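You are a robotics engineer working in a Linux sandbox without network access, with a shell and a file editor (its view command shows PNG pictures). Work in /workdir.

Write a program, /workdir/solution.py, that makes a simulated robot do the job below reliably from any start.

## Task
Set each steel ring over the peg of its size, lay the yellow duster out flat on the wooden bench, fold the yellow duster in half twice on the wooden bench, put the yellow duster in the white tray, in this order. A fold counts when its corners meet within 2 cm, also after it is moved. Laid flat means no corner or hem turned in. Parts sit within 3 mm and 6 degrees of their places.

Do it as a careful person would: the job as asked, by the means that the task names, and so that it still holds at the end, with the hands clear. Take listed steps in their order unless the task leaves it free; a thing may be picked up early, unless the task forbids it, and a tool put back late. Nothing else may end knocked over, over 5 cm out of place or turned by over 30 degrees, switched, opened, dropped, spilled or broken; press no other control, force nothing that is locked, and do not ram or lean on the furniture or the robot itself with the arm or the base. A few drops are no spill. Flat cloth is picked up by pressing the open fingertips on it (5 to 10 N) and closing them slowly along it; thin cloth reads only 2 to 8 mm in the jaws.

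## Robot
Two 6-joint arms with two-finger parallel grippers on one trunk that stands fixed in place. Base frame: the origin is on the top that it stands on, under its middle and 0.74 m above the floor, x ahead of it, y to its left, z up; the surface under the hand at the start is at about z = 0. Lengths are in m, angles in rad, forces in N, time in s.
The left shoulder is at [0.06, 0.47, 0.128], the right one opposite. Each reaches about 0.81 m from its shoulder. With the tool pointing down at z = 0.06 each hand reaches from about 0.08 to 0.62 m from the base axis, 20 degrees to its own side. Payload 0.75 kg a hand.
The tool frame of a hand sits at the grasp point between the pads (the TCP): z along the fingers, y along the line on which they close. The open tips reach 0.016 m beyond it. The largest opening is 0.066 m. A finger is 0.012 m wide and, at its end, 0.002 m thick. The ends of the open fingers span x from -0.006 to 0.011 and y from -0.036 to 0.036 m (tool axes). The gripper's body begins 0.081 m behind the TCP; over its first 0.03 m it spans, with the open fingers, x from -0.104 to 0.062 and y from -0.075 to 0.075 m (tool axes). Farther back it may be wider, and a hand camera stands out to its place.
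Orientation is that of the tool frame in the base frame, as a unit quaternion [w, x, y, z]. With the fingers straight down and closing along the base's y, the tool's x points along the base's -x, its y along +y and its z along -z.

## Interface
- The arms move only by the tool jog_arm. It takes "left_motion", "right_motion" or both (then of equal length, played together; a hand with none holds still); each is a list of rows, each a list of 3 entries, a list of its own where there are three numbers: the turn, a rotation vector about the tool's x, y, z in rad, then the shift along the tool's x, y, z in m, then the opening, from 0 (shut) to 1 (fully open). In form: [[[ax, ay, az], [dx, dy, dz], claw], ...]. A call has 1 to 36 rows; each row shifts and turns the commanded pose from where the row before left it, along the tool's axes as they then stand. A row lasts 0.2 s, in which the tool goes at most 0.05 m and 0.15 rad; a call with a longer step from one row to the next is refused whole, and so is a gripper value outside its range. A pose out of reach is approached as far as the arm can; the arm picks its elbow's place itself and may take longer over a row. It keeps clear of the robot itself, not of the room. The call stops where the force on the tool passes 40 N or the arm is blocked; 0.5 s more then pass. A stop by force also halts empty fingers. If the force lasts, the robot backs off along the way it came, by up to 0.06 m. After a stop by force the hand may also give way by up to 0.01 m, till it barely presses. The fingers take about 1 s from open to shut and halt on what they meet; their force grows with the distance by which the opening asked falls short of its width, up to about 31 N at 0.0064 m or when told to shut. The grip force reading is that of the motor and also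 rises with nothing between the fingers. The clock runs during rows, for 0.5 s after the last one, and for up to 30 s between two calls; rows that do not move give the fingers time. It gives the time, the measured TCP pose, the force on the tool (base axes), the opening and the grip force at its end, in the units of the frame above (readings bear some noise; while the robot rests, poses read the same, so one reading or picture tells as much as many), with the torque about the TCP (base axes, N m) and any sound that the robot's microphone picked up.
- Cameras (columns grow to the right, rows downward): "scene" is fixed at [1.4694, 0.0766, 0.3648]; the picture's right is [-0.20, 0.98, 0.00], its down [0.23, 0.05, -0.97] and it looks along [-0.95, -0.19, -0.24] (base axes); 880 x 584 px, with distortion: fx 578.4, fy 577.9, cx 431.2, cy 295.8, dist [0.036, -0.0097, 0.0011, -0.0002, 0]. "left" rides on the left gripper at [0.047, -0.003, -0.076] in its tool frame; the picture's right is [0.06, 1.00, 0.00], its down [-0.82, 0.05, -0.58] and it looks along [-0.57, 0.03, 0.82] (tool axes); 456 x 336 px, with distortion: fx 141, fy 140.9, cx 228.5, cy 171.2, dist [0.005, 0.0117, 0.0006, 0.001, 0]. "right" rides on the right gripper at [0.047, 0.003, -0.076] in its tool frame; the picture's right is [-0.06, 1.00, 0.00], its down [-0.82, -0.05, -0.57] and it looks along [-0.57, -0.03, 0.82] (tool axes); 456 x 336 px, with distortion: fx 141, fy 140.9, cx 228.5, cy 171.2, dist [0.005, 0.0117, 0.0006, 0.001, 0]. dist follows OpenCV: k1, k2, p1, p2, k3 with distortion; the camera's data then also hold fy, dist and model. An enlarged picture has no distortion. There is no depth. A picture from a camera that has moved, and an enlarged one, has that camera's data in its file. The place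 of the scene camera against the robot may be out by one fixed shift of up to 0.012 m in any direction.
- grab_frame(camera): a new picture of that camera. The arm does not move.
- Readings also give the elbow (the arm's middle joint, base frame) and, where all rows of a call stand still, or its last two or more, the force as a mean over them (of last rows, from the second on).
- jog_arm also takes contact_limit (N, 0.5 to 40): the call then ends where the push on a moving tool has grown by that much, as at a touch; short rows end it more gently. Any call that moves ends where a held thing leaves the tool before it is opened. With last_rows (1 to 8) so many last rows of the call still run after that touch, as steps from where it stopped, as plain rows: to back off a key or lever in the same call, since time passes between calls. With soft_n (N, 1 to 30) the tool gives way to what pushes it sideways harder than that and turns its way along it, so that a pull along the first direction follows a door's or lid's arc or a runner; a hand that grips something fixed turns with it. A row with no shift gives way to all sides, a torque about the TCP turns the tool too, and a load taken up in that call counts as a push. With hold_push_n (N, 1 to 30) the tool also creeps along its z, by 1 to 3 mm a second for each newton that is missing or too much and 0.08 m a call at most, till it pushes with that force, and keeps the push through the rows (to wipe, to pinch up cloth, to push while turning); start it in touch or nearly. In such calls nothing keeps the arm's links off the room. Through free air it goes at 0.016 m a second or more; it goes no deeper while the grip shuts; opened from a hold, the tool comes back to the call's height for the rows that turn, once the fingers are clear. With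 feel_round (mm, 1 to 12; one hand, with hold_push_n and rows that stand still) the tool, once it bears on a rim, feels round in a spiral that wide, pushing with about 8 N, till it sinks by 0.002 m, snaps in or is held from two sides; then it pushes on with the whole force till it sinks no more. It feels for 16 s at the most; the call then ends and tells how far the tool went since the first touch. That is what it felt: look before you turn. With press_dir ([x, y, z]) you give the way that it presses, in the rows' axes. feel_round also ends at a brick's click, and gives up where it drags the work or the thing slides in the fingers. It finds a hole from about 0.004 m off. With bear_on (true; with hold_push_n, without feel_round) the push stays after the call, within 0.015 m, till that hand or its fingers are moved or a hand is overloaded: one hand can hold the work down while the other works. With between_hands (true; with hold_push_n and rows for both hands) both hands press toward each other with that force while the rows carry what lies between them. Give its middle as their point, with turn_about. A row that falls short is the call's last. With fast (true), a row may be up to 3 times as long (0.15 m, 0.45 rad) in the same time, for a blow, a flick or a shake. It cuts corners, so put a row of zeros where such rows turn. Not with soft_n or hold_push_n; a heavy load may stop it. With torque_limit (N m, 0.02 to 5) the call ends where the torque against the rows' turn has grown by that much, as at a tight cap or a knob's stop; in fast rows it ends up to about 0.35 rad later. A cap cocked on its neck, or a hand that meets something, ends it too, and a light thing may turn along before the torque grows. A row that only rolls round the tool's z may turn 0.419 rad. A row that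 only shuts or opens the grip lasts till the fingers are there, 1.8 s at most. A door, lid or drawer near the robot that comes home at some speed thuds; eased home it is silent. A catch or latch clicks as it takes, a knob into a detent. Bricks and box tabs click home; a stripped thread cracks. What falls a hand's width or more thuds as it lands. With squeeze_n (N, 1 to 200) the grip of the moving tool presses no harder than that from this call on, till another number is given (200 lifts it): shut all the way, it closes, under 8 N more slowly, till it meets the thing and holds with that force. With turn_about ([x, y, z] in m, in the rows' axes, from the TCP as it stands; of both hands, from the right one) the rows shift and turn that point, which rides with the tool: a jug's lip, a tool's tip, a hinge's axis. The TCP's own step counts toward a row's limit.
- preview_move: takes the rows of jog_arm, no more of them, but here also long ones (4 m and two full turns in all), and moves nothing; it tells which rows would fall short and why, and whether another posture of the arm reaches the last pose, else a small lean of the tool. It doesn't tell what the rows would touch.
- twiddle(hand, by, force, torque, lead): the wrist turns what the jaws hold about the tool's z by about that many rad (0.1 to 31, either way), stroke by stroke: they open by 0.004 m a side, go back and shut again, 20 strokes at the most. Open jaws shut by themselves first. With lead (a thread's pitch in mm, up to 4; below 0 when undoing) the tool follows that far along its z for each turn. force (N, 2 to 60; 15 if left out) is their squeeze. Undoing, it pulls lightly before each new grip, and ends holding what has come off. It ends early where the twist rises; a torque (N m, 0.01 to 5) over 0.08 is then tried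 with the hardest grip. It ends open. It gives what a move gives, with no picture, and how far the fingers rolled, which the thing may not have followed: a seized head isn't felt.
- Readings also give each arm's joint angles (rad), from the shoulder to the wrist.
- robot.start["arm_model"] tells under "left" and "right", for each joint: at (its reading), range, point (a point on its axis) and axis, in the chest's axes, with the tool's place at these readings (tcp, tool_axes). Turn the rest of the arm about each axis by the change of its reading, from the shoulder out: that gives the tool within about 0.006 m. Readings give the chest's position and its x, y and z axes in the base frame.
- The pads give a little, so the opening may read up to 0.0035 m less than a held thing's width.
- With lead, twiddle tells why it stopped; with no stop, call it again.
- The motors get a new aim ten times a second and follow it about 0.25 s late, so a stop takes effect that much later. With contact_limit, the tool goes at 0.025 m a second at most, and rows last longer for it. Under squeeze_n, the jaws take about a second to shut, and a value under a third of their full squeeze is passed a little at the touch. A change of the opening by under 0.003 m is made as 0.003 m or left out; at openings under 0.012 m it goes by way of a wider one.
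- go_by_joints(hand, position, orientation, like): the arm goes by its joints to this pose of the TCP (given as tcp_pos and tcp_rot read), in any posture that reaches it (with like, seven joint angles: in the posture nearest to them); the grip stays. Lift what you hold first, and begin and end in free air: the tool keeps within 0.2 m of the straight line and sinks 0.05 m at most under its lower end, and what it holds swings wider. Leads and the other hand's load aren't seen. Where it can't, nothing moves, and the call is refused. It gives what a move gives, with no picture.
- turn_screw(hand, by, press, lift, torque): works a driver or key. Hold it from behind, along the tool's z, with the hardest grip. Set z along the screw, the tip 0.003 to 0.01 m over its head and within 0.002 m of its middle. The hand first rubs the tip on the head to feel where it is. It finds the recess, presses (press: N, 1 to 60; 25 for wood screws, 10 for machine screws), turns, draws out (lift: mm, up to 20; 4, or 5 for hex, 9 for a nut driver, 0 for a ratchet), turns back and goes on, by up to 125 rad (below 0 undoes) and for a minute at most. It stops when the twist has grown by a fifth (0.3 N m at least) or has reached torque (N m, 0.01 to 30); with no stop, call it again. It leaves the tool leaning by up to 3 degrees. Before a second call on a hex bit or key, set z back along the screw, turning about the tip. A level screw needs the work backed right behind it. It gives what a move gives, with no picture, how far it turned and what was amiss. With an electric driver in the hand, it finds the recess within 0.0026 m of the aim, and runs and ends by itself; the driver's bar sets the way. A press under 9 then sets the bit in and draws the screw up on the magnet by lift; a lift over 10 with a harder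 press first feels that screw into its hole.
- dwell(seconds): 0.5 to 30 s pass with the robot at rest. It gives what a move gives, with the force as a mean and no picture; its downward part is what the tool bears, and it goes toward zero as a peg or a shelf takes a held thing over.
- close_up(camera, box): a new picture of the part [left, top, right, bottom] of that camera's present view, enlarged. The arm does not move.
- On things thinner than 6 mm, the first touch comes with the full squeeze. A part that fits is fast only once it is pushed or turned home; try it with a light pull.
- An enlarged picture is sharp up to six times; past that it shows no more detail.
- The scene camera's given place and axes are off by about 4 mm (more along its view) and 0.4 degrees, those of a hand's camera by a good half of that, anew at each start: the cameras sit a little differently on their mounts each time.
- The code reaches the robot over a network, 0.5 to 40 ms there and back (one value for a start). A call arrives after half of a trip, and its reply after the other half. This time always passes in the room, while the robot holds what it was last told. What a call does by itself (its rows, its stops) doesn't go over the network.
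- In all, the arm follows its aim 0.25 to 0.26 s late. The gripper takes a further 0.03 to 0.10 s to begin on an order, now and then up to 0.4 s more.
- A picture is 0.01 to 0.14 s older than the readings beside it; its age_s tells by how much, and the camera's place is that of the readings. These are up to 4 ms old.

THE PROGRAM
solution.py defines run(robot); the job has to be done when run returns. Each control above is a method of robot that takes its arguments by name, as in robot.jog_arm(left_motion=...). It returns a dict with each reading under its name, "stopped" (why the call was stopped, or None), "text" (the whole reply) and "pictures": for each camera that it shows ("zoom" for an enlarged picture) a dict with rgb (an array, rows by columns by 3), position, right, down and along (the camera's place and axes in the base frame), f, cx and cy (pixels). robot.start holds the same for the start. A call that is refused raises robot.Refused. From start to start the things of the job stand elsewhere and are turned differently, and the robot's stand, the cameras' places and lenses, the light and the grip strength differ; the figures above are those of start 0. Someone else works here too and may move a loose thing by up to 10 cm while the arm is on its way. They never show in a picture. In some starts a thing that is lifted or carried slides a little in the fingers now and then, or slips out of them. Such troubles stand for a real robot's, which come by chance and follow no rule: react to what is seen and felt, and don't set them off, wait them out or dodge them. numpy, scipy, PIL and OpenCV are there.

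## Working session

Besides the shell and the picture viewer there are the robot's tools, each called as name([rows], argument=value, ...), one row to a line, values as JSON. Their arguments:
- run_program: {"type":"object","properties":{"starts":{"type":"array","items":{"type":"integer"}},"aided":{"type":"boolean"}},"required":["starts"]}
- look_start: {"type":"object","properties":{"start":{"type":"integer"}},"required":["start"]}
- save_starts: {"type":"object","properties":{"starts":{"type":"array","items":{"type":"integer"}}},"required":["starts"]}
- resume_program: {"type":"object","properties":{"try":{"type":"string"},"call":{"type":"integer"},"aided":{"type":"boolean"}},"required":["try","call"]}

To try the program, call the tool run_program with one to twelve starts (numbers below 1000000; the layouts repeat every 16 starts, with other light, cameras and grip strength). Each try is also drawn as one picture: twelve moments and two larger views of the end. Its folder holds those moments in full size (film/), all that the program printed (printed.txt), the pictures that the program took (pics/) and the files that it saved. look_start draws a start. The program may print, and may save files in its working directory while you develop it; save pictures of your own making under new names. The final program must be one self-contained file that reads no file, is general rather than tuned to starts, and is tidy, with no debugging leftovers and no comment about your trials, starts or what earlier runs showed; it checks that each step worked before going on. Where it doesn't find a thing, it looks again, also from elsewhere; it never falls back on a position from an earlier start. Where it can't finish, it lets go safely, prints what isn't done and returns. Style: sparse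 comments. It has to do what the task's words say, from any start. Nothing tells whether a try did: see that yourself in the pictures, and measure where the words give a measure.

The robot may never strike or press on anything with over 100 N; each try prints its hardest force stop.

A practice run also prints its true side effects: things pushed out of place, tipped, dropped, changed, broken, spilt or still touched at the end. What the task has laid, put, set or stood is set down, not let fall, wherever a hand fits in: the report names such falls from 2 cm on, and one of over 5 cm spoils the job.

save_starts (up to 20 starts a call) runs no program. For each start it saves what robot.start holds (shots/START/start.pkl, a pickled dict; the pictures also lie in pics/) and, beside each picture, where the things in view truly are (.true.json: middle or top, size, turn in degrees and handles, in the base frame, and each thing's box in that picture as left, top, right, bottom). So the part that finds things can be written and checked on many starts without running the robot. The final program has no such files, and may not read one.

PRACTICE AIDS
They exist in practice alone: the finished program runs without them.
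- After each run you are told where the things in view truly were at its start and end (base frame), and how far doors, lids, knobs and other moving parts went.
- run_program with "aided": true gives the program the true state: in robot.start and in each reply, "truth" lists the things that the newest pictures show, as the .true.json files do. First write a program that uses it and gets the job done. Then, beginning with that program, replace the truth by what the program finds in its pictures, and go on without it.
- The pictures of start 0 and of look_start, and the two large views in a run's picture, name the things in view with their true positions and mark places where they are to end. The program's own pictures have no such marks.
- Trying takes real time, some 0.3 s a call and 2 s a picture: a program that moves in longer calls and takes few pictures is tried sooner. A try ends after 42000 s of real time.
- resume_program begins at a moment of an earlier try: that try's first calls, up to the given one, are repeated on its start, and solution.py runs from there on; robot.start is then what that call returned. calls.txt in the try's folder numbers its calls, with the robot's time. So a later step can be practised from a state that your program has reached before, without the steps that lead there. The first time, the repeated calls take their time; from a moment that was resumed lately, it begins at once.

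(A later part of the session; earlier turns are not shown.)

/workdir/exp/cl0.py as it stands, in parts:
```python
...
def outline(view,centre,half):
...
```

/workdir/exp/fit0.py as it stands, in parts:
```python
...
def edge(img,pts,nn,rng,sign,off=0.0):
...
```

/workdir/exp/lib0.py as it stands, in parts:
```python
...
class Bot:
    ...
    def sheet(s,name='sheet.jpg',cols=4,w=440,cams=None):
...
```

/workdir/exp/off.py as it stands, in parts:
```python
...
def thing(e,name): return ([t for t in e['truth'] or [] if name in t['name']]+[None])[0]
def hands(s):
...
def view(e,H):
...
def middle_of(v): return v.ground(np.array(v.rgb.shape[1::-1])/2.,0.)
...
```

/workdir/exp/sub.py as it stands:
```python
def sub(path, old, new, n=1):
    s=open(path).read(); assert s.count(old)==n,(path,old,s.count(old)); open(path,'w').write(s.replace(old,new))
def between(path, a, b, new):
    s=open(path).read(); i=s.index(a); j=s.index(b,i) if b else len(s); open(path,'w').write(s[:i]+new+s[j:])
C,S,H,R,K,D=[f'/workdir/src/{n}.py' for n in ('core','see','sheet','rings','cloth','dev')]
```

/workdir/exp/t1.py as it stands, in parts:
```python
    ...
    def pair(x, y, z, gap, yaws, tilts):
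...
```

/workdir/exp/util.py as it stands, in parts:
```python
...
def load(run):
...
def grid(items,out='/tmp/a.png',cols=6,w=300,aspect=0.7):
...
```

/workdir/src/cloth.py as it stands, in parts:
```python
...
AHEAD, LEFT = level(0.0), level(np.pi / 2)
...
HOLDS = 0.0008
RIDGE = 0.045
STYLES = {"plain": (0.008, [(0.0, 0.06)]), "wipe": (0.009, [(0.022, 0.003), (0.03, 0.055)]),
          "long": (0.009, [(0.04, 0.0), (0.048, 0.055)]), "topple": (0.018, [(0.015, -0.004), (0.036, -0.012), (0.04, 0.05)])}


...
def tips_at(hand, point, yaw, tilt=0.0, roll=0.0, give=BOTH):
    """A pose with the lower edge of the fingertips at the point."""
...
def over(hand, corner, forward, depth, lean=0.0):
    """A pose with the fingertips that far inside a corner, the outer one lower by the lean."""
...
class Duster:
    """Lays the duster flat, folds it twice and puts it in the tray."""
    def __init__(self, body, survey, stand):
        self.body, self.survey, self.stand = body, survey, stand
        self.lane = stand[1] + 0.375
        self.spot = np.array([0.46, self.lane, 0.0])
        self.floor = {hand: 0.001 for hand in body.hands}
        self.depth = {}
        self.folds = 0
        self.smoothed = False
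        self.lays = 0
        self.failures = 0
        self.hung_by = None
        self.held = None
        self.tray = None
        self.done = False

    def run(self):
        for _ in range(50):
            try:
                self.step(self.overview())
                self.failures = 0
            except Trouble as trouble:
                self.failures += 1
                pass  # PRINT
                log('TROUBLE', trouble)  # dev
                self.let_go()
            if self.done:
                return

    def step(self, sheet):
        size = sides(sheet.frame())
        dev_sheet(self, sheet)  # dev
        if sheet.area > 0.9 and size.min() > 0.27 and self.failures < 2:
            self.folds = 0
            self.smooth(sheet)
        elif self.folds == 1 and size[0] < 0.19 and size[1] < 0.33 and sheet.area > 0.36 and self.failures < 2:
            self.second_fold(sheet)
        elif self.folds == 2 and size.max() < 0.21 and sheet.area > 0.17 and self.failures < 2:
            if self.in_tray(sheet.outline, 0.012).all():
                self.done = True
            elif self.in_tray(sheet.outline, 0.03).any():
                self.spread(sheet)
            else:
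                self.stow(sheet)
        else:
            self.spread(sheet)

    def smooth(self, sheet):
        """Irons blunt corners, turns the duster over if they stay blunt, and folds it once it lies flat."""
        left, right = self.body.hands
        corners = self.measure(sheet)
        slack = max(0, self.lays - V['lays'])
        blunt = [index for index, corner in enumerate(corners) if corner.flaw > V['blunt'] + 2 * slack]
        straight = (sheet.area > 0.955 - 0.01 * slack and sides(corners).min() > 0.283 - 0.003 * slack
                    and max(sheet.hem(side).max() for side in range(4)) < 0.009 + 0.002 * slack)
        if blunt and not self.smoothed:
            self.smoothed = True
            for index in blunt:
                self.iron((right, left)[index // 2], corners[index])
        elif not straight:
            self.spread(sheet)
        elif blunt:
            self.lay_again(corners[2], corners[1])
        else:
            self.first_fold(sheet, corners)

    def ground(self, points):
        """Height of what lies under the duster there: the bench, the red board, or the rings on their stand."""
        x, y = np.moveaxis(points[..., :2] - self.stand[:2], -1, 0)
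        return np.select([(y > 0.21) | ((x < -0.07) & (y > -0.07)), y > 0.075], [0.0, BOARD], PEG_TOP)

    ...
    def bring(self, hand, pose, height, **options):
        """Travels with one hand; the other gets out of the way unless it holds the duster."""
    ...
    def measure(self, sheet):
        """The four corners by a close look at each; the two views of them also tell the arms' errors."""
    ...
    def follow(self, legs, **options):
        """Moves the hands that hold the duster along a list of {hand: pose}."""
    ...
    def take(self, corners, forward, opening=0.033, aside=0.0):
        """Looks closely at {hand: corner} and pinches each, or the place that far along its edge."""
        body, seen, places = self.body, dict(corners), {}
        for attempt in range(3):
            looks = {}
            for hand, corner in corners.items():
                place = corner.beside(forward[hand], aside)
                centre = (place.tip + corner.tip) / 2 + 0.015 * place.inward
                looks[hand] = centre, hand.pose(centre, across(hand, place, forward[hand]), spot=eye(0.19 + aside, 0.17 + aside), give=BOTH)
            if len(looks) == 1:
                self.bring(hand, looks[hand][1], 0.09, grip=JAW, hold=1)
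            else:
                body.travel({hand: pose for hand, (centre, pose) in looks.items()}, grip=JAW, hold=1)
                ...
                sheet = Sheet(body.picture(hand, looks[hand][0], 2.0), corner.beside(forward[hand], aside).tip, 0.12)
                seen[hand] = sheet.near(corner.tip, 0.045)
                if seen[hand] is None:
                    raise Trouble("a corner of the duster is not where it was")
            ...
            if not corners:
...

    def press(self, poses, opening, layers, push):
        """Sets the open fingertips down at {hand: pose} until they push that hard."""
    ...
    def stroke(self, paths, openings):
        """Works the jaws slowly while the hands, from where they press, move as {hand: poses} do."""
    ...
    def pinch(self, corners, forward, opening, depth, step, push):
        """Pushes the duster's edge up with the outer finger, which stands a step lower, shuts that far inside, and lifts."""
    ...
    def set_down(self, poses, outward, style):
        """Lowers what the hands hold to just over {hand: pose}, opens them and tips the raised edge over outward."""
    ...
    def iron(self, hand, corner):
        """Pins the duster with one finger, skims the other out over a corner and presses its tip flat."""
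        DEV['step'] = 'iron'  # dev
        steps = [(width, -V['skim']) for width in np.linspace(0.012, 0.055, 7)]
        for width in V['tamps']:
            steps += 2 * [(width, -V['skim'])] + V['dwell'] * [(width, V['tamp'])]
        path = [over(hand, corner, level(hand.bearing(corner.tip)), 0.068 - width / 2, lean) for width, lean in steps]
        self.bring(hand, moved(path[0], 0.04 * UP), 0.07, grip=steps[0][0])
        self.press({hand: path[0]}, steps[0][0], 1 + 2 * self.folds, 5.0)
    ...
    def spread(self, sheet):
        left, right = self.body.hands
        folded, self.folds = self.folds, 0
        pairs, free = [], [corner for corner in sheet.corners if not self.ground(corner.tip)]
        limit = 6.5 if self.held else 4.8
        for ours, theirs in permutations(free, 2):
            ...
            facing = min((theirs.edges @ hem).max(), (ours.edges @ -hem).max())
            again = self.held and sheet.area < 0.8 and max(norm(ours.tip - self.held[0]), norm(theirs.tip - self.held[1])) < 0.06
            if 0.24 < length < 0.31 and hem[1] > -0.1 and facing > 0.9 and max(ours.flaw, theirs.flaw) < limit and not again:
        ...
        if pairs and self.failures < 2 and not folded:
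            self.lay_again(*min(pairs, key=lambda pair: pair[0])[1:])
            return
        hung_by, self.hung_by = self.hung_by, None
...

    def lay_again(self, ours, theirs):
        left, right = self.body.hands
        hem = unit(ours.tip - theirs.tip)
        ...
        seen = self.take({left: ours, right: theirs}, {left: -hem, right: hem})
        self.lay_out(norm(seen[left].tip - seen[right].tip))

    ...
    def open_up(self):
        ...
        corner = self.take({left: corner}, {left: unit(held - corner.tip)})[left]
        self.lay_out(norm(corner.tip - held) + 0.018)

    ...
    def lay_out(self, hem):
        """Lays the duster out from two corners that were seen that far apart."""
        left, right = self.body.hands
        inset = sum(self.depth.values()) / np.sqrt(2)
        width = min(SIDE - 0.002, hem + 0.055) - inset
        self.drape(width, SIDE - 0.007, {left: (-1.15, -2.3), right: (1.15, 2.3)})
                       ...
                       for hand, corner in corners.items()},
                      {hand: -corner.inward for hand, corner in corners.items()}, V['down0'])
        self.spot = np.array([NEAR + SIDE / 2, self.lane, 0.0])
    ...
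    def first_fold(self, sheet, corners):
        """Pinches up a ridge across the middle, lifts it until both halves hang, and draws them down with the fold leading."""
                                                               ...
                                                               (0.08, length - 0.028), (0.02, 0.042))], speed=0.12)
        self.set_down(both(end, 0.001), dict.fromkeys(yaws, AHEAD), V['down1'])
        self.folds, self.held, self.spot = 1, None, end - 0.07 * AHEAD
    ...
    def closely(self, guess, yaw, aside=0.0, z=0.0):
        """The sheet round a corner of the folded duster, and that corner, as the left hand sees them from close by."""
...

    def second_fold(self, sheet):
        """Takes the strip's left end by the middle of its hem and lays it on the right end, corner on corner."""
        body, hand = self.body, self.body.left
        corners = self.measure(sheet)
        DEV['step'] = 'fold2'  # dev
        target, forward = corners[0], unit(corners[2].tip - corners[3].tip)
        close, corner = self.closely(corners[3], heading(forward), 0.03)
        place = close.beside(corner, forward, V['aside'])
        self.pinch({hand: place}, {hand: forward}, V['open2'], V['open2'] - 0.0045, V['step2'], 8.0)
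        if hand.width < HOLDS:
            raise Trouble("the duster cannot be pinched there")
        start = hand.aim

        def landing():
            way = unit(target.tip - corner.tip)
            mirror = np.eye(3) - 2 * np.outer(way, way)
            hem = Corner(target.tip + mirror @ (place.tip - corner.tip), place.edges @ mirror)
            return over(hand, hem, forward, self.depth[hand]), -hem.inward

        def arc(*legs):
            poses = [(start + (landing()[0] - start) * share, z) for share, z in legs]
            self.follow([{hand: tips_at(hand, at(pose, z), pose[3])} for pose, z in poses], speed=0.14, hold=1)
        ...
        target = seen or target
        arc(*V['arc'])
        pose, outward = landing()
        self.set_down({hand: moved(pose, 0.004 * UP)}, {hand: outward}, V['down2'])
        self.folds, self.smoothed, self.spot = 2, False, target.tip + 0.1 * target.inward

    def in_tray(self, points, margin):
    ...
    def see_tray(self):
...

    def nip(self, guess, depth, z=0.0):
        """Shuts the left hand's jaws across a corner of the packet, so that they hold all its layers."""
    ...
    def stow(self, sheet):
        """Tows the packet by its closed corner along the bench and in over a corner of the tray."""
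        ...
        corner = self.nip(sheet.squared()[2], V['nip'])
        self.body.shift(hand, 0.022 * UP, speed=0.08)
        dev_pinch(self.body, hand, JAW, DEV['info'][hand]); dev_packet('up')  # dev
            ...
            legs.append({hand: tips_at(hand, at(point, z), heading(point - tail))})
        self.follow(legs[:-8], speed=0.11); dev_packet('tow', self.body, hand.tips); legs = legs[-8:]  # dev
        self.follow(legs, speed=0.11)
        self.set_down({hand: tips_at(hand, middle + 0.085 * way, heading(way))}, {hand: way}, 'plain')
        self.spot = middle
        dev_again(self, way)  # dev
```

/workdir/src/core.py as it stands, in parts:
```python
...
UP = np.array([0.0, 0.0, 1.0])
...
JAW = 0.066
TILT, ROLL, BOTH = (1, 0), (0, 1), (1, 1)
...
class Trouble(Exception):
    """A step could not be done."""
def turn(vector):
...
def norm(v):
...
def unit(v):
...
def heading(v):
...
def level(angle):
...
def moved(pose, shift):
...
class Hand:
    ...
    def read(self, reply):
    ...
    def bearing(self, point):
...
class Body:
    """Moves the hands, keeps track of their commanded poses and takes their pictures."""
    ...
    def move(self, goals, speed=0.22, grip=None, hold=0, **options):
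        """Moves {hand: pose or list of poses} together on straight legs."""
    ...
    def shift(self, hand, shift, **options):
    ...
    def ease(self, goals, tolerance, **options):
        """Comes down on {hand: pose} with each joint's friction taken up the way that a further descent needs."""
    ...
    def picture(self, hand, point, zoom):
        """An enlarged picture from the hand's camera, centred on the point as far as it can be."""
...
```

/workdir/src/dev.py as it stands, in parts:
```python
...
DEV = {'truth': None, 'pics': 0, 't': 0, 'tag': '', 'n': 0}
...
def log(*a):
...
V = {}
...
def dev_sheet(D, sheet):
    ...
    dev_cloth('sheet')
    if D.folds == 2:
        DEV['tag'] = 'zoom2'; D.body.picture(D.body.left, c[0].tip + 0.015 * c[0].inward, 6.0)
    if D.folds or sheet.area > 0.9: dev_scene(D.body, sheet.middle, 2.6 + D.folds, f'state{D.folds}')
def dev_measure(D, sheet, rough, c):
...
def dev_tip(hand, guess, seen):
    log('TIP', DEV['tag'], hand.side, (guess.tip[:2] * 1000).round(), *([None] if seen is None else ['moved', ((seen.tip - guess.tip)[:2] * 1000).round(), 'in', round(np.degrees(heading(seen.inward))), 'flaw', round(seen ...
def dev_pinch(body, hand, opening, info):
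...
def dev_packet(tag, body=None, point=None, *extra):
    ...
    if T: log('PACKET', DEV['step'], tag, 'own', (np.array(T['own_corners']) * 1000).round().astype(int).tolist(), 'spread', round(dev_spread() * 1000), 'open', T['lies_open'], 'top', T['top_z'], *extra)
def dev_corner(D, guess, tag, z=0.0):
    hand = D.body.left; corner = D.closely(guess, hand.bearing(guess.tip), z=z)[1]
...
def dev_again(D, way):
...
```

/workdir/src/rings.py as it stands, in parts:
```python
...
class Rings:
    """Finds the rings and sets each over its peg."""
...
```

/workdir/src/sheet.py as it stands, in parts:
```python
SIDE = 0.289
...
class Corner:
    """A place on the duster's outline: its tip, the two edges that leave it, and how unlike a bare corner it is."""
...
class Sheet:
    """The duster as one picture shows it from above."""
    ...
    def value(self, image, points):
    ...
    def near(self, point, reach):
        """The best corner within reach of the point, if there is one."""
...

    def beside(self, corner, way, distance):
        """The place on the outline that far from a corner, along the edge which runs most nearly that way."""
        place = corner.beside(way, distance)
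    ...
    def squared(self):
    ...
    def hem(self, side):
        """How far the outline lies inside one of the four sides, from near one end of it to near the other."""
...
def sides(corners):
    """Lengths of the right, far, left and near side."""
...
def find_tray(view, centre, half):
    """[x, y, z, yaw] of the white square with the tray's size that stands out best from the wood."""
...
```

```bash
cd /workdir; for s in 128 129 131 132 133 134 135 138 140 141; do echo "== $s"; grep -h '^TARGET\|^PACKET tidy \(laid\|ironed\) \|^PACKET fold2 mid\|^DUSTER down fold2' runs/028_start$s/log.txt | cut -c1-200; done; sed -n 1,200p exp/mock.py
```

```text
== 128
PACKET fold2 mid own [[276, -43, 5], [287, 90, 125], [295, 96, 107], [292, -24, 1]] spread 179 open 0.26 top 0.129
TARGET (array([-0. ,  6.1,  0. ]), 0) place [60.  -0.5  0. ] tips [ 0.2763 -0.047   0.    ] [0.28   0.2496 0.    ]
DUSTER down fold2 open 0.24 top 0.05 own [[277, -43, 4], [286, 11, 31], [286, 16, 9], [292, -24, 1]] sides [61 23 41 24] diag [60 46]
PACKET tidy laid own [[276, -43, 4], [274, -40, 4], [275, -37, 21], [292, -24, 1]] spread 29 open 0.25 top 0.021 tip [273.0, -43.0] flaw 4
== 129
PACKET fold2 mid own [[280, -40, 2], [278, -29, 12], [287, 86, 138], [320, 94, 113]] spread 186 open 0.27 top 0.151
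TARGET (array([-0.2, 13. ,  0. ]), 4) place [75.  -1.9  0. ] tips [ 0.271  -0.0483  0.    ] [0.2769 0.2532 0.    ]
DUSTER down fold2 open 0.25 top 0.056 own [[280, -40, 3], [278, -28, 12], [284, 12, 34], [318, 25, 22]] sides [15 46 38 78] diag [61 67]
PACKET tidy laid own [[280, -40, 1], [278, -29, 11], [294, -66, 1], [295, -37, 4]] spread 42 open 0.27 top 0.037 tip [271.0, -60.0] flaw 13
== 131
PACKET fold2 mid own [[296, 92, 105], [290, 88, 115], [281, -53, 3], [287, -48, 1]] spread 180 open 0.26 top 0.131
TARGET (array([-0.8,  4.9,  0. ]), 0) place [74.9  4.5  0. ] tips [ 0.282  -0.0551  0.    ] [0.2711 0.2406 0.    ]
DUSTER down fold2 open 0.24 top 0.028 own [[286, -2, 5], [285, -4, 13], [281, -56, 3], [287, -50, 1]] sides [ 8 53  9 48] diag [54 48]
PACKET tidy laid own [[285, -66, 12], [283, -68, 6], [281, -56, 2], [287, -50, 1]] spread 20 open 0.27 top 0.016 tip [282.0, -69.0] flaw 4
== 132
PACKET fold2 mid own [[289, -40, 8], [312, 81, 120], [286, 67, 136], [287, -37, 6]] spread 167 open 0.26 top 0.139
TARGET (array([-2. ,  8.9,  0. ]), 3) place [60.   0.5  0. ] tips [ 0.2778 -0.0479  0.    ] [0.2749 0.2488 0.    ]
DUSTER down fold2 open 0.25 top 0.051 own [[289, -41, 7], [313, 8, 35], [294, -23, 50], [288, -38, 6]] sides [61 39 47  3] diag [47 60]
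PACKET tidy laid own [[289, -41, 6], [301, -21, 6], [287, -48, 11], [286, -39, 5]] spread 31 open 0.27 top 0.021 tip [278.0, -54.0] flaw 5
== 133
PACKET fold2 mid own [[300, 14, 122], [304, 36, 137], [278, -36, 1], [274, -33, 9]] spread 156 open 0.24 top 0.153
TARGET (array([ 3., 11.,  0.]), 1) place [75.  -0.3  0. ] tips [ 0.2709 -0.0456  0.    ] [0.2736 0.2469 0.    ]
DUSTER down fold2 open 0.24 top 0.057 own [[329, -58, 4], [310, -34, 38], [278, -37, 1], [274, -34, 9]] sides [46 49  9 60] diag [55 46]
PACKET tidy laid own [[310, -73, 1], [299, -53, 2], [278, -37, 1], [274, -34, 9]] spread 54 open 0.26 top 0.028 tip [272.0, -58.0] flaw 21
== 134
PACKET fold2 mid own [[289, 95, 116], [275, 70, 147], [278, -42, 1], [296, -19, 1]] spread 184 open 0.26 top 0.149
TARGET (array([0.3, 7.8, 0. ]), 2) place [60. -0.  0.] tips [ 0.275  -0.0464  0.    ] [0.2759 0.2526 0.    ]
DUSTER down fold2 open 0.23 top 0.04 own [[288, 15, 5], [278, 3, 40], [279, -42, 1], [296, -19, 0]] sides [38 60 29 35] diag [58 49]
PACKET tidy laid own [[282, -2, 5], [282, -66, 1], [279, -43, 1], [296, -20, 1]] spread 64 open 0.26 top 0.04 tip [275.0, -65.0] flaw 4
== 135
PACKET fold2 mid own [[293, 90, 130], [287, -37, 9], [288, -43, 1], [301, 93, 119]] spread 185 open 0.27 top 0.134
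TARGET (array([-4.3,  5. ,  0. ]), 3) place [75.  -0.3  0. ] tips [ 0.2787 -0.0473  0.    ] [0.276  0.2451 0.    ]
DUSTER down fold2 open 0.24 top 0.039 own [[291, 18, 22], [288, -38, 10], [288, -43, 1], [298, 20, 18]] sides [57 10 66  8] diag [65 59]
PACKET tidy laid own [[289, 9, 11], [288, -38, 10], [288, -43, 1], [292, 18, 8]] spread 62 open 0.24 top 0.022 tip [278.0, -40.0] flaw 4
== 138
PACKET fold2 mid own [[282, -44, 15], [286, -40, 11], [301, 96, 114], [290, 88, 129]] spread 175 open 0.26 top 0.139
TARGET (array([-0.2,  6.7,  0. ]), -2) place [75.  -0.6  0. ] tips [ 0.2763 -0.0492  0.    ] [0.2778 0.2486 0.    ]
DUSTER down fold2 open 0.26 top 0.037 own [[283, -44, 15], [286, -40, 11], [293, 11, 7], [285, 4, 26]] sides [ 6 52 22 49] diag [56 46]
PACKET tidy laid own [[281, -46, 7], [283, -42, 5], [288, -49, 16], [281, -51, 7]] spread 14 open 0.26 top 0.019 tip [277.0, -49.0] flaw 2
== 140
PACKET fold2 mid own [[281, -42, 3], [309, 104, 120], [283, 61, 150], [275, -41, 3]] spread 189 open 0.25 top 0.15
TARGET (array([-0.5,  8.8,  0. ]), 1) place [60.   2.8  0. ] tips [ 0.2792 -0.0489  0.    ] [0.2749 0.2443 0.    ]
DUSTER down fold2 open 0.23 top 0.051 own [[281, -42, 3], [315, 36, 29], [291, -25, 51], [275, -41, 3]] sides [89 69 53  6] diag [52 91]
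PACKET tidy laid own [[281, -42, 1], [292, -53, 10], [293, -75, 1], [275, -41, 1]] spread 38 open 0.25 top 0.024 tip [279.0, -68.0] flaw 9
== 141
PACKET fold2 mid own [[274, -37, 1], [280, -35, 1], [287, 96, 116], [283, 78, 130]] spread 176 open 0.26 top 0.135
TARGET (array([-0.1,  8.3,  0. ]), 2) place [75.  -0.9  0. ] tips [ 0.2762 -0.0474  0.    ] [0.2808 0.2503 0.    ]
DUSTER down fold2 open 0.24 top 0.031 own [[274, -37, 2], [280, -35, 1], [283, 17, 9], [284, 5, 31]] sides [ 6 53 25 52] diag [55 50]
PACKET tidy laid own [[274, -38, 1], [280, -35, 1], [280, 10, 8], [282, -45, 1]] spread 55 open 0.25 top 0.026 tip [277.0, -52.0] flaw 9
"""Kinematic stand-in with a crude renderer for smoke tests: python3 exp/mock.py START"""
import sys, os, pickle, json, numpy as np, importlib.util, cv2
from scipy.spatial.transform import Rotation as Rot
class Refused(Exception): pass
NM={'eight':8,'twelve':12,'sixteen':16,'twenty':20,'twenty-four':24,'thirty':30}
OD=dict(zip((30,24,20,16,12,8),(.0534,.0473,.0423,.0373,.0322,.0272))); PP=dict(zip((30,24,20,16,12,8),(0,.0611,.1167,.1673,.2128,.2533)))
class Robot:
    Refused=Refused
    def __init__(s,n):
        s.start=pickle.load(open(f'/workdir/shots/{n%16}/start.pkl','rb')); T={}
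        for c in ('scene','left','right'):
            d=json.load(open(f'/workdir/shots/{n%16}/pics/000_{c}.true.json'))
            for t in (d if isinstance(d,list) else d.get('things',d)): T[t['name']]=t
        T.setdefault('ring stand',dict(name='ring stand',centre=[.53,-.3,.02]))
        s.start['truth']=list(T.values()); s.t=0; s.calls=0; s.pics=0; s.T=T
        s.rings={NM[t['name'].split()[0]]:t for t in T.values() if 'setting ring' in t['name']}; s.sy=[t for t in T.values() if 'ring stand' in t['name']][0]['centre'][1]
        s.p={h:np.array(s.start[h+'_tcp_pos']) for h in('left','right')}; s.R={}; s.w={h:.066 for h in s.p}; s.held={}; s.m={}
        for h in s.p:
            w,x,y,z=s.start[h+'_tcp_rot']; R=s.R[h]=Rot.from_quat([x,y,z,w]).as_matrix(); c=s.start['pictures'][h]
            s.m[h]=((c['position']-s.p[h])@R,R.T@np.c_[c['right'],c['down'],c['along']])
        s.cloth=np.array([t for t in T.values() if 'yellow duster' in t['name']][0]['own_corners'])
        s.state=0; s.was={h:False for h in s.p}; s.tray=np.array(T.get('duster tray',dict(centre=[.595,s.sy+.65]))['centre'][:2])
        c=s.cloth.mean(0); s.cloth=c+np.array([[-.09,.04,0],[0,-.08,0],[.07,0,0],[.02,.09,0]])
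    def cloth_step(s):
        shut={h:s.w[h]<.005 and h not in s.held for h in s.p}; L,R=[s.p[h]+.016*s.R[h][:,2] for h in s.p]; y=s.sy+.375; a=.1445; st=s.state
        opened=s.was['left'] and not shut['left']; s.was=shut; P=None
        if st==0 and shut['left'] and L[1]>.36 and L[2]<.08: P=[L[:2],L[:2]+[-.06,-.3],L[:2]+[0,-.37],L[:2]+[.07,-.3]]
        elif st==1 and opened: P=[R[:2]-[0,.02],[.37,y+.01],L[:2]]
        elif st==2 and opened: P=[[.15,y-.1],[.36,y-a],[.36,y+a],[.18,y+.1]]
        elif st==3 and opened: P=[[.15,y-a],[.439,y-a],[.439,y+a],[.15,y+a]]
        elif st==4 and opened: m=max(.1,y-.02); P=[[.265,m-a],[.41,m-a],[.41,m+a],[.265,m+a]]
        elif st==5 and opened: m=max(.1,y-.02); P=[[.265,m-a],[.41,m-a],[.41,m],[.265,m]]
        elif st==6 and opened: P=s.tray+np.array([[-1,-1],[1,-1],[1,1],[-1,1]])*.072
        if P is not None: s.state+=1; s.cloth=np.c_[np.array(P),np.zeros(len(P))]
    def reply(s,**k):
        s.cloth_step()
        r={a:b for a,b in s.start.items() if a!='pictures'}; r.update(time=s.t,stopped=None,text='',pictures={})
        for h in s.p:
            q=Rot.from_matrix(s.R[h]).as_quat(); r[h+'_tcp_pos']=s.p[h].tolist(); r[h+'_tcp_rot']=[q[3],*q[:3]]; r[h+'_width']=max(s.w[h],OD[s.held[h][0]]-.001 if h in s.held else .0035)
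            r[h+'_force']=[0,0,12. if s.p[h][2]<.0175 and not s.held else 0]
        r.update(k); s.calls+=1; return r
    def jog_arm(s,left_motion=None,right_motion=None,**o):
        if left_motion and right_motion: assert len(left_motion)==len(right_motion)
        k=3 if o.get('fast') else 1; json.dumps([left_motion,right_motion,o])
        for h,m in (('left',left_motion),('right',right_motion)):
            if not m: continue
            assert 1<=len(m)<=36; n=len(m)
            for a,d,g in m:
                assert np.linalg.norm(d)<=.05*k and 0<=g<=1 and np.linalg.norm(a)<=.15*k,(a,d,g)
                s.p[h]=s.p[h]+s.R[h]@d; s.R[h]=s.R[h]@Rot.from_rotvec(a).as_matrix(); s.w[h]=g*.066
                w=s.p[h]-.2*s.R[h][:,2]-[.06,.47 if h=='left' else -.47,.128]
                if np.linalg.norm(w)>.607: print('FAR',h,s.p[h].round(3),np.linalg.norm(w).round(3),round(s.t,1))
                if h in s.held:
                    b,l=s.held[h]; c=s.p[h]+s.R[h]@l
                    if s.w[h]>OD[b]: del s.held[h]; c[2]=.0333 if c[2]>.025 else .007
                    s.rings[b]['centre']=c.tolist()
                else:
                    for b,t in s.rings.items():
                        l=(t['centre']-s.p[h])@s.R[h]
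                        if s.w[h]<OD[b] and np.linalg.norm(l-[0,0,.01])<.012: s.held[h]=(b,l)
        s.t+=n*.2+.5; return s.reply()
    def go_by_joints(s,**k):
        json.dumps(k); h=k["hand"]; w,x,y,z=k["orientation"]; s.p[h]=np.array(k["position"]); s.R[h]=Rot.from_quat([x,y,z,w]).as_matrix(); return s.reply()
    def dwell(s,seconds): s.t+=seconds; return s.reply()
    def close_up(s,camera,box):
        c=s.start['pictures'][camera]; H,W=c['rgb'].shape[:2]; assert 0<=box[0]<box[2]<=W and 0<=box[1]<box[3]<=H,box
        s.pics+=1
        if camera=='scene': return dict(pictures={'zoom':c},text='',stopped=None,truth=s.reply()['truth'])
        k=W/(box[2]-box[0]); f=c['f']*k; m=(np.array([c['cx'],c['cy']])-box[:2])*k; pos=s.p[camera]+s.R[camera]@s.m[camera][0]; R=s.R[camera]@s.m[camera][1]
        im=np.zeros((H,W,3),np.uint8); im[:]=(180,135,95); a=np.linspace(0,6.283,48); C=np.c_[np.cos(a),np.sin(a),0*a]
        def poly(P,col,hull=False):
            q=(np.array(P)-pos)@R
            if q[:,2].min()<.02:
                q=np.array([p for a,b in zip(q,np.roll(q,-1,0)) for p in ([a] if a[2]>=.02 else [])+([a+(b-a)*(.02-a[2])/(b[2]-a[2])] if (a[2]-.02)*(b[2]-.02)<0 else [])])
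                if len(q)<3: return
            u=((f*q[:,:2]/q[:,2:]+m)*16).astype(np.int32); cv2.fillPoly(im,[cv2.convexHull(u) if hull else u],col,cv2.LINE_AA,4)
        for x in np.arange(.365,.69,.033): poly([[x,s.sy-.035,.01],[x+.034,s.sy-.035,.01],[x+.034,s.sy+.195,.01],[x,s.sy+.195,.01]],(130,75,78)); poly([[x,s.sy-.03,.026],[x+.034,s.sy-.03,.026],[x+.034,s.sy+.03,.026],[x,s.sy+.03,.026]],(200,140,85))
        for q in np.ndindex(4,4): poly(np.c_[s.tray-.11+(np.array([[0,0],[1,0],[1,1],[0,1]])+q)*.055,[.022]*4],(230,228,225))
        poly(s.cloth*[1,1,0],(215,185,50),True)
        for b in OD: p=np.array([.41+PP[b],s.sy,0]); r=b/2000-.0005; poly(np.r_[p+C*r+[0,0,.0263],p+C*r+[0,0,.0415]],(70,70,72),True)
        for b,t in sorted(s.rings.items(),key=lambda x:x[1]['centre'][2]):
            p=np.array(t['centre'])+[0,0,.007]; poly(p+C*(OD[b]/2-.0004),(225,225,228)); poly(p+C*(b/2000+.0004),(90,70,60))
        im=np.clip(im+np.random.normal(0,2,im.shape),0,255).astype(np.uint8)
        return dict(text='',stopped=None,truth=s.reply()['truth'],pictures={'zoom':dict(rgb=im,position=pos.tolist(),right=R[:,0],down=R[:,1],along=R[:,2],f=f,cx=m[0],cy=m[1])})
if __name__=='__main__':
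    import time
    for n in map(int,sys.argv[1:]):
        d=f'/tmp/mock/000_start{n}'; os.system(f'rm -rf {d}'); os.makedirs(d); os.chdir(d); t0=time.time()
        sp=importlib.util.spec_from_file_location('sol','/workdir/solution.py'); m=importlib.util.module_from_spec(sp); sp.loader.exec_module(m)
        r=Robot(n); getattr(m,'DEV',{})['once']=1; m.run(r); print(n,'time',round(r.t),'calls',r.calls,'pics',r.pics,'cpu',round(time.time()-t0),'rings',len(r.rings),'cloth state',r.state)
```

```bash
cd /workdir; cat > /tmp/o.py <<'E'
exec(open('/workdir/exp/off.py').read())
import glob,re
items=[]
for r in sorted(glob.glob('/workdir/runs/028_start*')):
    st=int(r.split('start')[-1]); L=load(r); H=hands(st); seen=False
    for e in L:
        if e['tag']=='zoom stowed': seen=True
        if seen and e['tag']=='over2':
            v=view(e,H); T=thing(e,'duster tray') or thing(e,'tray'); s=Sheet(v,middle_of(v),0.3,0.009)
            t=find_tray(v,middle_of(v),0.3)
            c=np.array(T['centre']); R=turn(np.radians(T.get('yaw',T.get('turn',0)))*UP)
            q=(s.outline-c)@R
            print(st,'tray',c,T.get('yaw',T.get('turn')),'seen',t,'ext',(q.min(0)[:2]*1000).round(),(q.max(0)[:2]*1000).round())
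            items.append((v.rgb,str(st))); break
grid(items,cols=5,w=380)
E
python3 /tmp/o.py
```

```text
129 tray [0.585 0.37  0.011] 90.0 seen [0.5811 0.3685 0.     0.    ] ext [-92. -96.] [73. 65.]
131 tray [0.603 0.338 0.011] 88.0 seen [0.6045 0.3426 0.     0.    ] ext [-78. -86.] [101.  83.]
133 tray [0.591 0.347 0.011] 87.0 seen [0.5917 0.3545 0.     0.    ] ext [-86. -85.] [78. 63.]
134 tray [0.593 0.353 0.011] 89.0 seen [0.5919 0.3553 0.     0.    ] ext [-81. -80.] [81. 73.]
135 tray [0.593 0.354 0.011] 88.0 seen [0.5873 0.3528 0.     0.    ] ext [-97. -93.] [80. 76.]
138 tray [0.594 0.389 0.011] 91.0 seen [0.5891 0.3948 0.     0.    ] ext [-71. -92.] [96. 66.]
140 tray [0.599 0.339 0.011] 82.0 seen [ 0.6036  0.3378  0.     -0.0873] ext [ -87. -110.] [87. 46.]
141 tray [0.608 0.392 0.011] 93.0 seen [0.6049 0.3909 0.     0.0873] ext [-84. -84.] [81. 77.]
```

View /tmp/a.png

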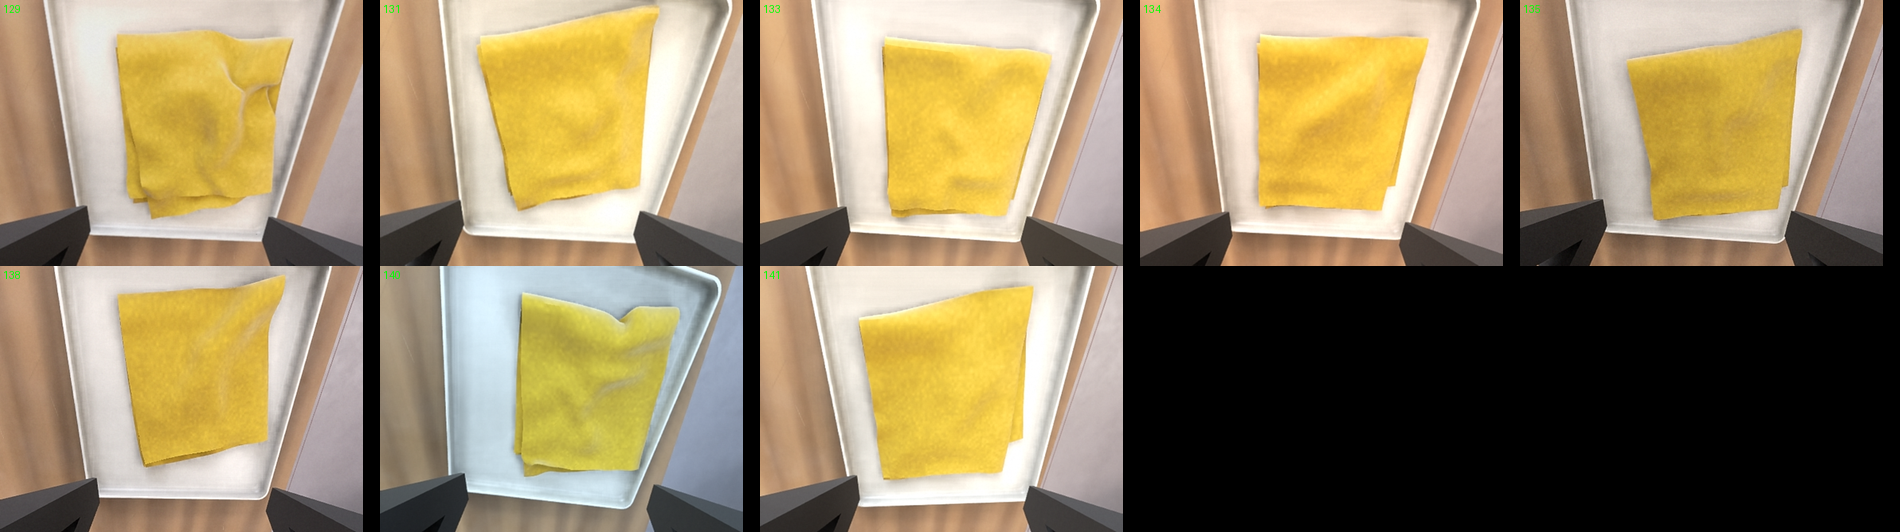

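```bash
cd /workdir; python3 - <<'E'
exec(open('/workdir/exp/sub.py').read())
sub(K,'''RIDGE = 0.045
''','''RIDGE = 0.045
# By how many millimetres each corner of the flat duster may fall short: near right, far right, far left, near left.
BLUNT = (8.0, 4.5, 7.5, 8.0)
''')
sub(K,'''        self.lays = 0
        self.failures = 0
''','''        self.curled = False
        self.lays = 0
        self.packets = 0
        self.failures = 0
        self.targets = None
''')
sub(K,"for _ in range(50):","for _ in range(90):")
sub(K,'''            if self.in_tray(sheet.outline, 0.012).all():
                self.done = True
            elif self.in_tray(sheet.outline, 0.03).any():
                self.spread(sheet)
            else:
                self.stow(sheet)
''','''            if self.in_tray(sheet.outline, 0.03).any():
                self.check(sheet)
            else:
                self.tidy(sheet)
''')
between(K,'''        slack = max(0, self.lays - V['lays'])''','''    def ground(self''','''        slack = max(0, self.lays - 3)
        blunt = [index for index, corner in enumerate(corners) if corner.flaw > BLUNT[index] + 1.2 * slack]
        straight = (sheet.area > 0.955 - 0.007 * slack and sides(corners).min() > 0.283 - 0.002 * slack
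                    and max(sheet.hem(side).max() for side in range(4)) < 0.009 + 0.0015 * slack)
        if not self.smoothed:
            # The far right corner ends up hidden at the bottom, where one that has been bent turns under.
            self.curled, self.smoothed = 1 in blunt, True
            worth = [index for index in blunt if not self.curled or corners[index].flaw > 13]
            for index in worth:
                self.iron((right, left)[index // 2], corners[index])
            if worth:
                return
        if blunt or self.curled or not straight:
            self.lay_again(corners[2], corners[1], 0.004)
        else:
            self.first_fold(sheet, corners)

''')
sub(K,'''                seen[hand] = sheet.near(corner.tip, 0.045)
''','''                seen[hand] = sheet.near(corner.tip, 0.045) or sheet.foremost(corner)
''')
sub(K,'''        steps = [(width, -V['skim']) for width in np.linspace(0.012, 0.055, 7)]
        for width in V['tamps']:
            steps += 2 * [(width, -V['skim'])] + V['dwell'] * [(width, V['tamp'])]
        path = [over(hand, corner, level(hand.bearing(corner.tip)), 0.068 - width / 2, lean) for width, lean in steps]
''','''        steps = [(width, -0.035) for width in np.linspace(0.012, 0.055, 7)]
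        for width in (0.058, 0.063):
            steps += 2 * [(width, -0.035)] + 3 * [(width, 0.06)]
        pin = np.clip(corner.flaw / 500 + 0.018, 0.068, 0.09)
        path = [over(hand, corner, level(hand.bearing(corner.tip)), pin - width / 2, lean) for width, lean in steps]
''')
sub(K,"again = self.held and sheet.area < 0.8 and max(","again = self.held and max(")
sub(K,'''            self.lay_again(*min(pairs, key=lambda pair: pair[0])[1:])
''','''            self.lay_again(*min(pairs, key=lambda pair: pair[0])[1:], 0.055)
''')
sub(K,'''        folded, self.folds = self.folds, 0
''','''        folded, self.folds = self.folds, 0
        self.lays *= not folded
''')
sub(K,'''    def lay_again(self, ours, theirs):
''','''    def lay_again(self, ours, theirs, slack):
''')
sub(K,"self.lay_out(norm(seen[left].tip - seen[right].tip))","self.lay_out(norm(seen[left].tip - seen[right].tip) + slack)")
sub(K,"self.lay_out(norm(corner.tip - held) + 0.018)","self.lay_out(norm(corner.tip - held) + 0.073)")
sub(K,'''"""Lays the duster out from two corners that were seen that far apart."""''','''"""Lays the duster out from two corners with at most that much hem between them."""''')
sub(K,"min(SIDE - 0.002, hem + 0.055) - inset","min(SIDE - 0.002, hem) - inset")
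sub(K,"V['down0']",'"topple"')
sub(K,"V['down1']",'"topple"')
between(K,'''    def second_fold(self''','''        start = hand.aim
''','''    def second_fold(self, sheet):
        """Takes the strip's left end by the middle of its hem and lays it on the right end, corner on corner."""
        body, hand = self.body, self.body.left
        corners = self.measure(sheet)
        excess = np.r_[sides(corners) - 2 * [SIDE / 2 + 0.001, SIDE + 0.004], corners[0].flaw / 1000, corners[3].flaw / 1000]
        if excess.max() > self.leeway():
            log('REJECT strip', excess * 1000)  # dev
            self.packets += 1
            self.spread(sheet)
            return
        DEV['step'] = 'fold2'  # dev
        target, forward = corners[0], unit(corners[2].tip - corners[3].tip)
        close, corner = self.closely(corners[3], heading(forward), 0.03)
        place = close.beside(corner, forward, 0.075)
        self.arch(hand, place, forward)
        self.pinch({hand: place}, {hand: forward}, V['open2'], V['open2'] - 0.0045, 0.0018, 8.0)
        self.depth[hand] = V['open2'] - 0.0105
        if hand.width < 0.0026 - 0.001 * self.failures:
            self.set_down({hand: over(hand, place, forward, self.depth[hand])}, {hand: -place.inward}, "long")
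            raise Trouble("both layers of the duster could not be pinched")
''')
sub(K,"        arc(*V['arc'])\n","        arc((0.8, 0.078), (0.91, 0.052))\n")
sub(K,'''        self.folds, self.smoothed, self.spot = 2, False, target.tip + 0.1 * target.inward
''','''        self.targets = [target, Corner(corners[1].tip + target.tip - corners[0].tip, corners[1].edges)]
        self.folds, self.packets, self.smoothed, self.spot = 2, self.packets + 1, False, target.tip + 0.1 * target.inward

    def arch(self, hand, place, forward):
        """Pinches up the upper hem and lets it go: left arched, it does not slide up the finger at the next pinch."""
        openings = np.linspace(V['open1'], 0.0, 8)
        path = [over(hand, place, forward, V['pin1'] - width / 2) for width in openings]
        self.press({hand: path[0]}, openings[0], 3, 7.0)
        self.stroke({hand: path}, openings)
        self.body.shift(hand, 0.012 * UP, speed=0.06)
        dev_pinch(self.body, hand, openings[0], 'arch ' + DEV['info'][hand])  # dev
        self.body.move({hand: hand.aim}, grip=0.016)
        self.body.shift(hand, 0.03 * UP, speed=0.1)
        DEV['tag'] = 'arched'; self.body.picture(hand, place.tip + 0.02 * place.inward, 1.8)  # dev

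    def leeway(self):
        """How far a fold may look out of true; after several that were, a poorer one has to do."""
        return 0.0105 + 0.004 * max(0, self.packets - 3) ** 2

    def tidy(self, sheet):
        """Smooths the packet's open corner, and stows it if its corners meet; else it has to be folded anew."""
        hand, corners = self.body.left, sheet.squared()
        DEV['step'] = 'tidy'  # dev
        close, corner = self.closely(corners[0], hand.bearing(corners[0].tip))
        stagger = close.stagger(corner)
        beyond = [(target.tip - seen.tip) @ target.edges.T for target, seen in zip(self.targets, (corner, corners[1]))]
        excess = np.r_[stagger, corner.flaw / 700, beyond[0], 0.6 * beyond[1], 1.4 * (sides(corners) - SIDE / 2)]
        dev_excess(self, corner, excess, 'ironed' if self.smoothed else 'laid')  # dev
        if not self.smoothed:
            self.smoothed = True
            if stagger[0] > 0.03:
                self.sweep(hand, self.targets[0].beside(AHEAD, 0.035))
            else:
                self.iron(hand, corner)
        elif excess.max() < self.leeway():
            self.stow(corners[2])
        else:
            log('REJECT packet')  # dev
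            self.spread(sheet)

    def sweep(self, hand, place):
        """Brushes a lip that lies folded back on the packet out over its edge."""
        poses = [moved(over(hand, place, AHEAD, depth), (z + self.floor[hand]) * UP) for depth, z in ((0.085, 0.008), (-0.012, 0.008), (-0.02, 0.06))]
        self.bring(hand, moved(poses[0], 0.05 * UP), 0.07, grip=0.012)
        self.body.ease({hand: poses[0]}, 0.003)
        self.body.move({hand: [moved(pose, (hand.aim - hand.now)[:3]) for pose in poses[1:]]}, speed=0.07)
        log('SWEEP')  # dev

    def check(self, sheet):
        """Done if the packet lies within the tray and its corners still meet."""
        self.see_tray()
        DEV['step'] = 'check'  # dev
        guess = sheet.squared()[0]
        close, corner = self.closely(guess, self.body.left.bearing(guess.tip), z=0.003)
        excess = np.r_[close.stagger(corner), corner.flaw / 700]
        dev_excess(self, corner, excess, 'stowed')  # dev
        self.done = self.in_tray(sheet.outline, 0.008).all() and excess.max() < self.leeway() + 0.004
        if not self.done:
            log('REJECT tray')  # dev
            self.spread(sheet)
''')
between(K,'''    def nip(self''','''        self.body.shift(hand, 0.022 * UP''','''    def stow(self, guess):
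        """Shuts the jaws across the packet's closed corner and tows it along the bench and in over a corner of the tray."""
        hand, yaw = self.body.left, heading(-guess.inward)
        self.see_tray()
        DEV['step'] = 'stow'  # dev
        corner = self.closely(guess, yaw)[1]
        pose = tips_at(hand, corner.tip + (corner.flaw / 1000 + 0.028) * corner.inward, yaw, give=TILT)
        self.press({hand: pose}, JAW, 5, 5.0)
        self.stroke({hand: [pose] * 15}, np.linspace(JAW, 0.0, 15))
''')
sub(K,'''        self.follow(legs[:-8], speed=0.11); dev_packet('tow', self.body, hand.tips); legs = legs[-8:]  # dev
''','')
sub(K,'''        dev_again(self, way)  # dev
''','')
sub(K,"{hand: way}, 'plain')",'{hand: way}, "plain")')
sub(H,'''    def beside(self, corner, way, distance):
''','''    def foremost(self, guess):
        """The place on the outline that stands for a corner which is turned in, if there is one."""
        close = self.outline[(norm(self.outline - guess.tip) < 0.06) & (self.value(self.hidden, self.outline) == 0)]
        if len(close):
            return Corner(close[((close - guess.tip) @ guess.inward + 0.3 * norm(close - guess.tip)).argmin()], guess.edges, 9.0)

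    def beside(self, corner, way, distance):
''')
between(D,"def dev_corner(",None,'''def dev_excess(D, corner, excess, tag):
    hand = D.body.left; DEV['tag'] = 'zoom ' + tag; D.body.picture(hand, corner.tip + 0.015 * corner.inward, 4.5)
    dev_packet(tag, D.body, corner.tip + 0.05 * corner.inward, 'excess', (excess * 1000).round().astype(int).tolist(), 'leeway', round(D.leeway() * 1000, 1))
''')
sub(D,"round(seen.flaw, 1), seen.parts.round(1)]","round(seen.flaw, 1), getattr(seen, 'parts', np.zeros(1)).round(1)]")
sub(D,'''    if D.folds == 2:
        DEV['tag'] = 'zoom2'; D.body.picture(D.body.left, c[0].tip + 0.015 * c[0].inward, 6.0)
''','')
E
cat > src/main.py <<'E'


def run(robot):
    body = Body(robot)
    rings = Rings(body)
    rings.run()
    duster = Duster(body, rings.survey, rings.stand.place if rings.stand else None)
    duster.run()
E
grep -n "V\[" src/*.py | grep -v '_v[0-9]\|DEV\[' ; cat exp/seq.py | head -40
```

```text
src/cloth.py:510:        self.pinch({hand: place}, {hand: forward}, V['open2'], V['open2'] - 0.0045, 0.0018, 8.0)
src/cloth.py:511:        self.depth[hand] = V['open2'] - 0.0105
src/cloth.py:535:        self.set_down({hand: moved(pose, 0.004 * UP)}, {hand: outward}, V['down2'])
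src/cloth.py:541:        openings = np.linspace(V['open1'], 0.0, 8)
src/cloth.py:542:        path = [over(hand, place, forward, V['pin1'] - width / 2) for width in openings]
import sys,re,ast,numpy as np
for run in sys.argv[1:]:
    out=[]
    for l in open(run+'/log.txt'):
        if l.startswith('SEATED'): out.append('S%d'%(l.split('}')[0].count(',')+1 if '{' in l else 0))
        if l.startswith('SHEET'): cur=re.match(r'SHEET t=(\d+) folds (\d)',l)
        if l.startswith('DUSTER sheet'):
            c=np.array(ast.literal_eval(re.search(r'own (\[\[.*?\]\])',l).group(1))); D=np.linalg.norm(c[:,None]-c,axis=2)
            f=int(cur.group(2)); x='' if not f else '{%d}'%D.max() if f==2 else '{%d,%d}'%tuple(np.sort(D[np.triu_indices(4,1)])[:2])
            out.append(f"{l.split()[3][1:]}{x}")
        if l.startswith('PINCH'): out.append(dict(first='q',trail='t',apex='a',pair='p',middle='m',fold1='F',fold2='G',stow='S',again='A')[l.split()[1]]+('!' if 'FAIL' in l else '')+(l.split()[-2] if l.split()[1] in('fold2','stow') else ''))
        if l.startswith('IRON'): out.append('i')
        if l.startswith('SHORT'): out.append('short')
        if l.startswith('TROUBLE') and out: out.append('<'+' '.join(l.split()[1:])[-14:]+'>')
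        if l.startswith('DONE'): out.append('DONE@%d\n     '%float(l.split()[2]))
    s=' '.join(out); s=re.sub(r'(p|F) \1(?=[ \n])',r'\1',s); s=re.sub(r'(<[^>]*> )\1+',lambda m:m.group(1)+'x%d '%(len(m.group(0))//len(m.group(1))),s); s=re.sub(r'(?<=\bi) (?=i)','',s).replace('q t a','qta')
    print(run.split('start')[-1],s)
```

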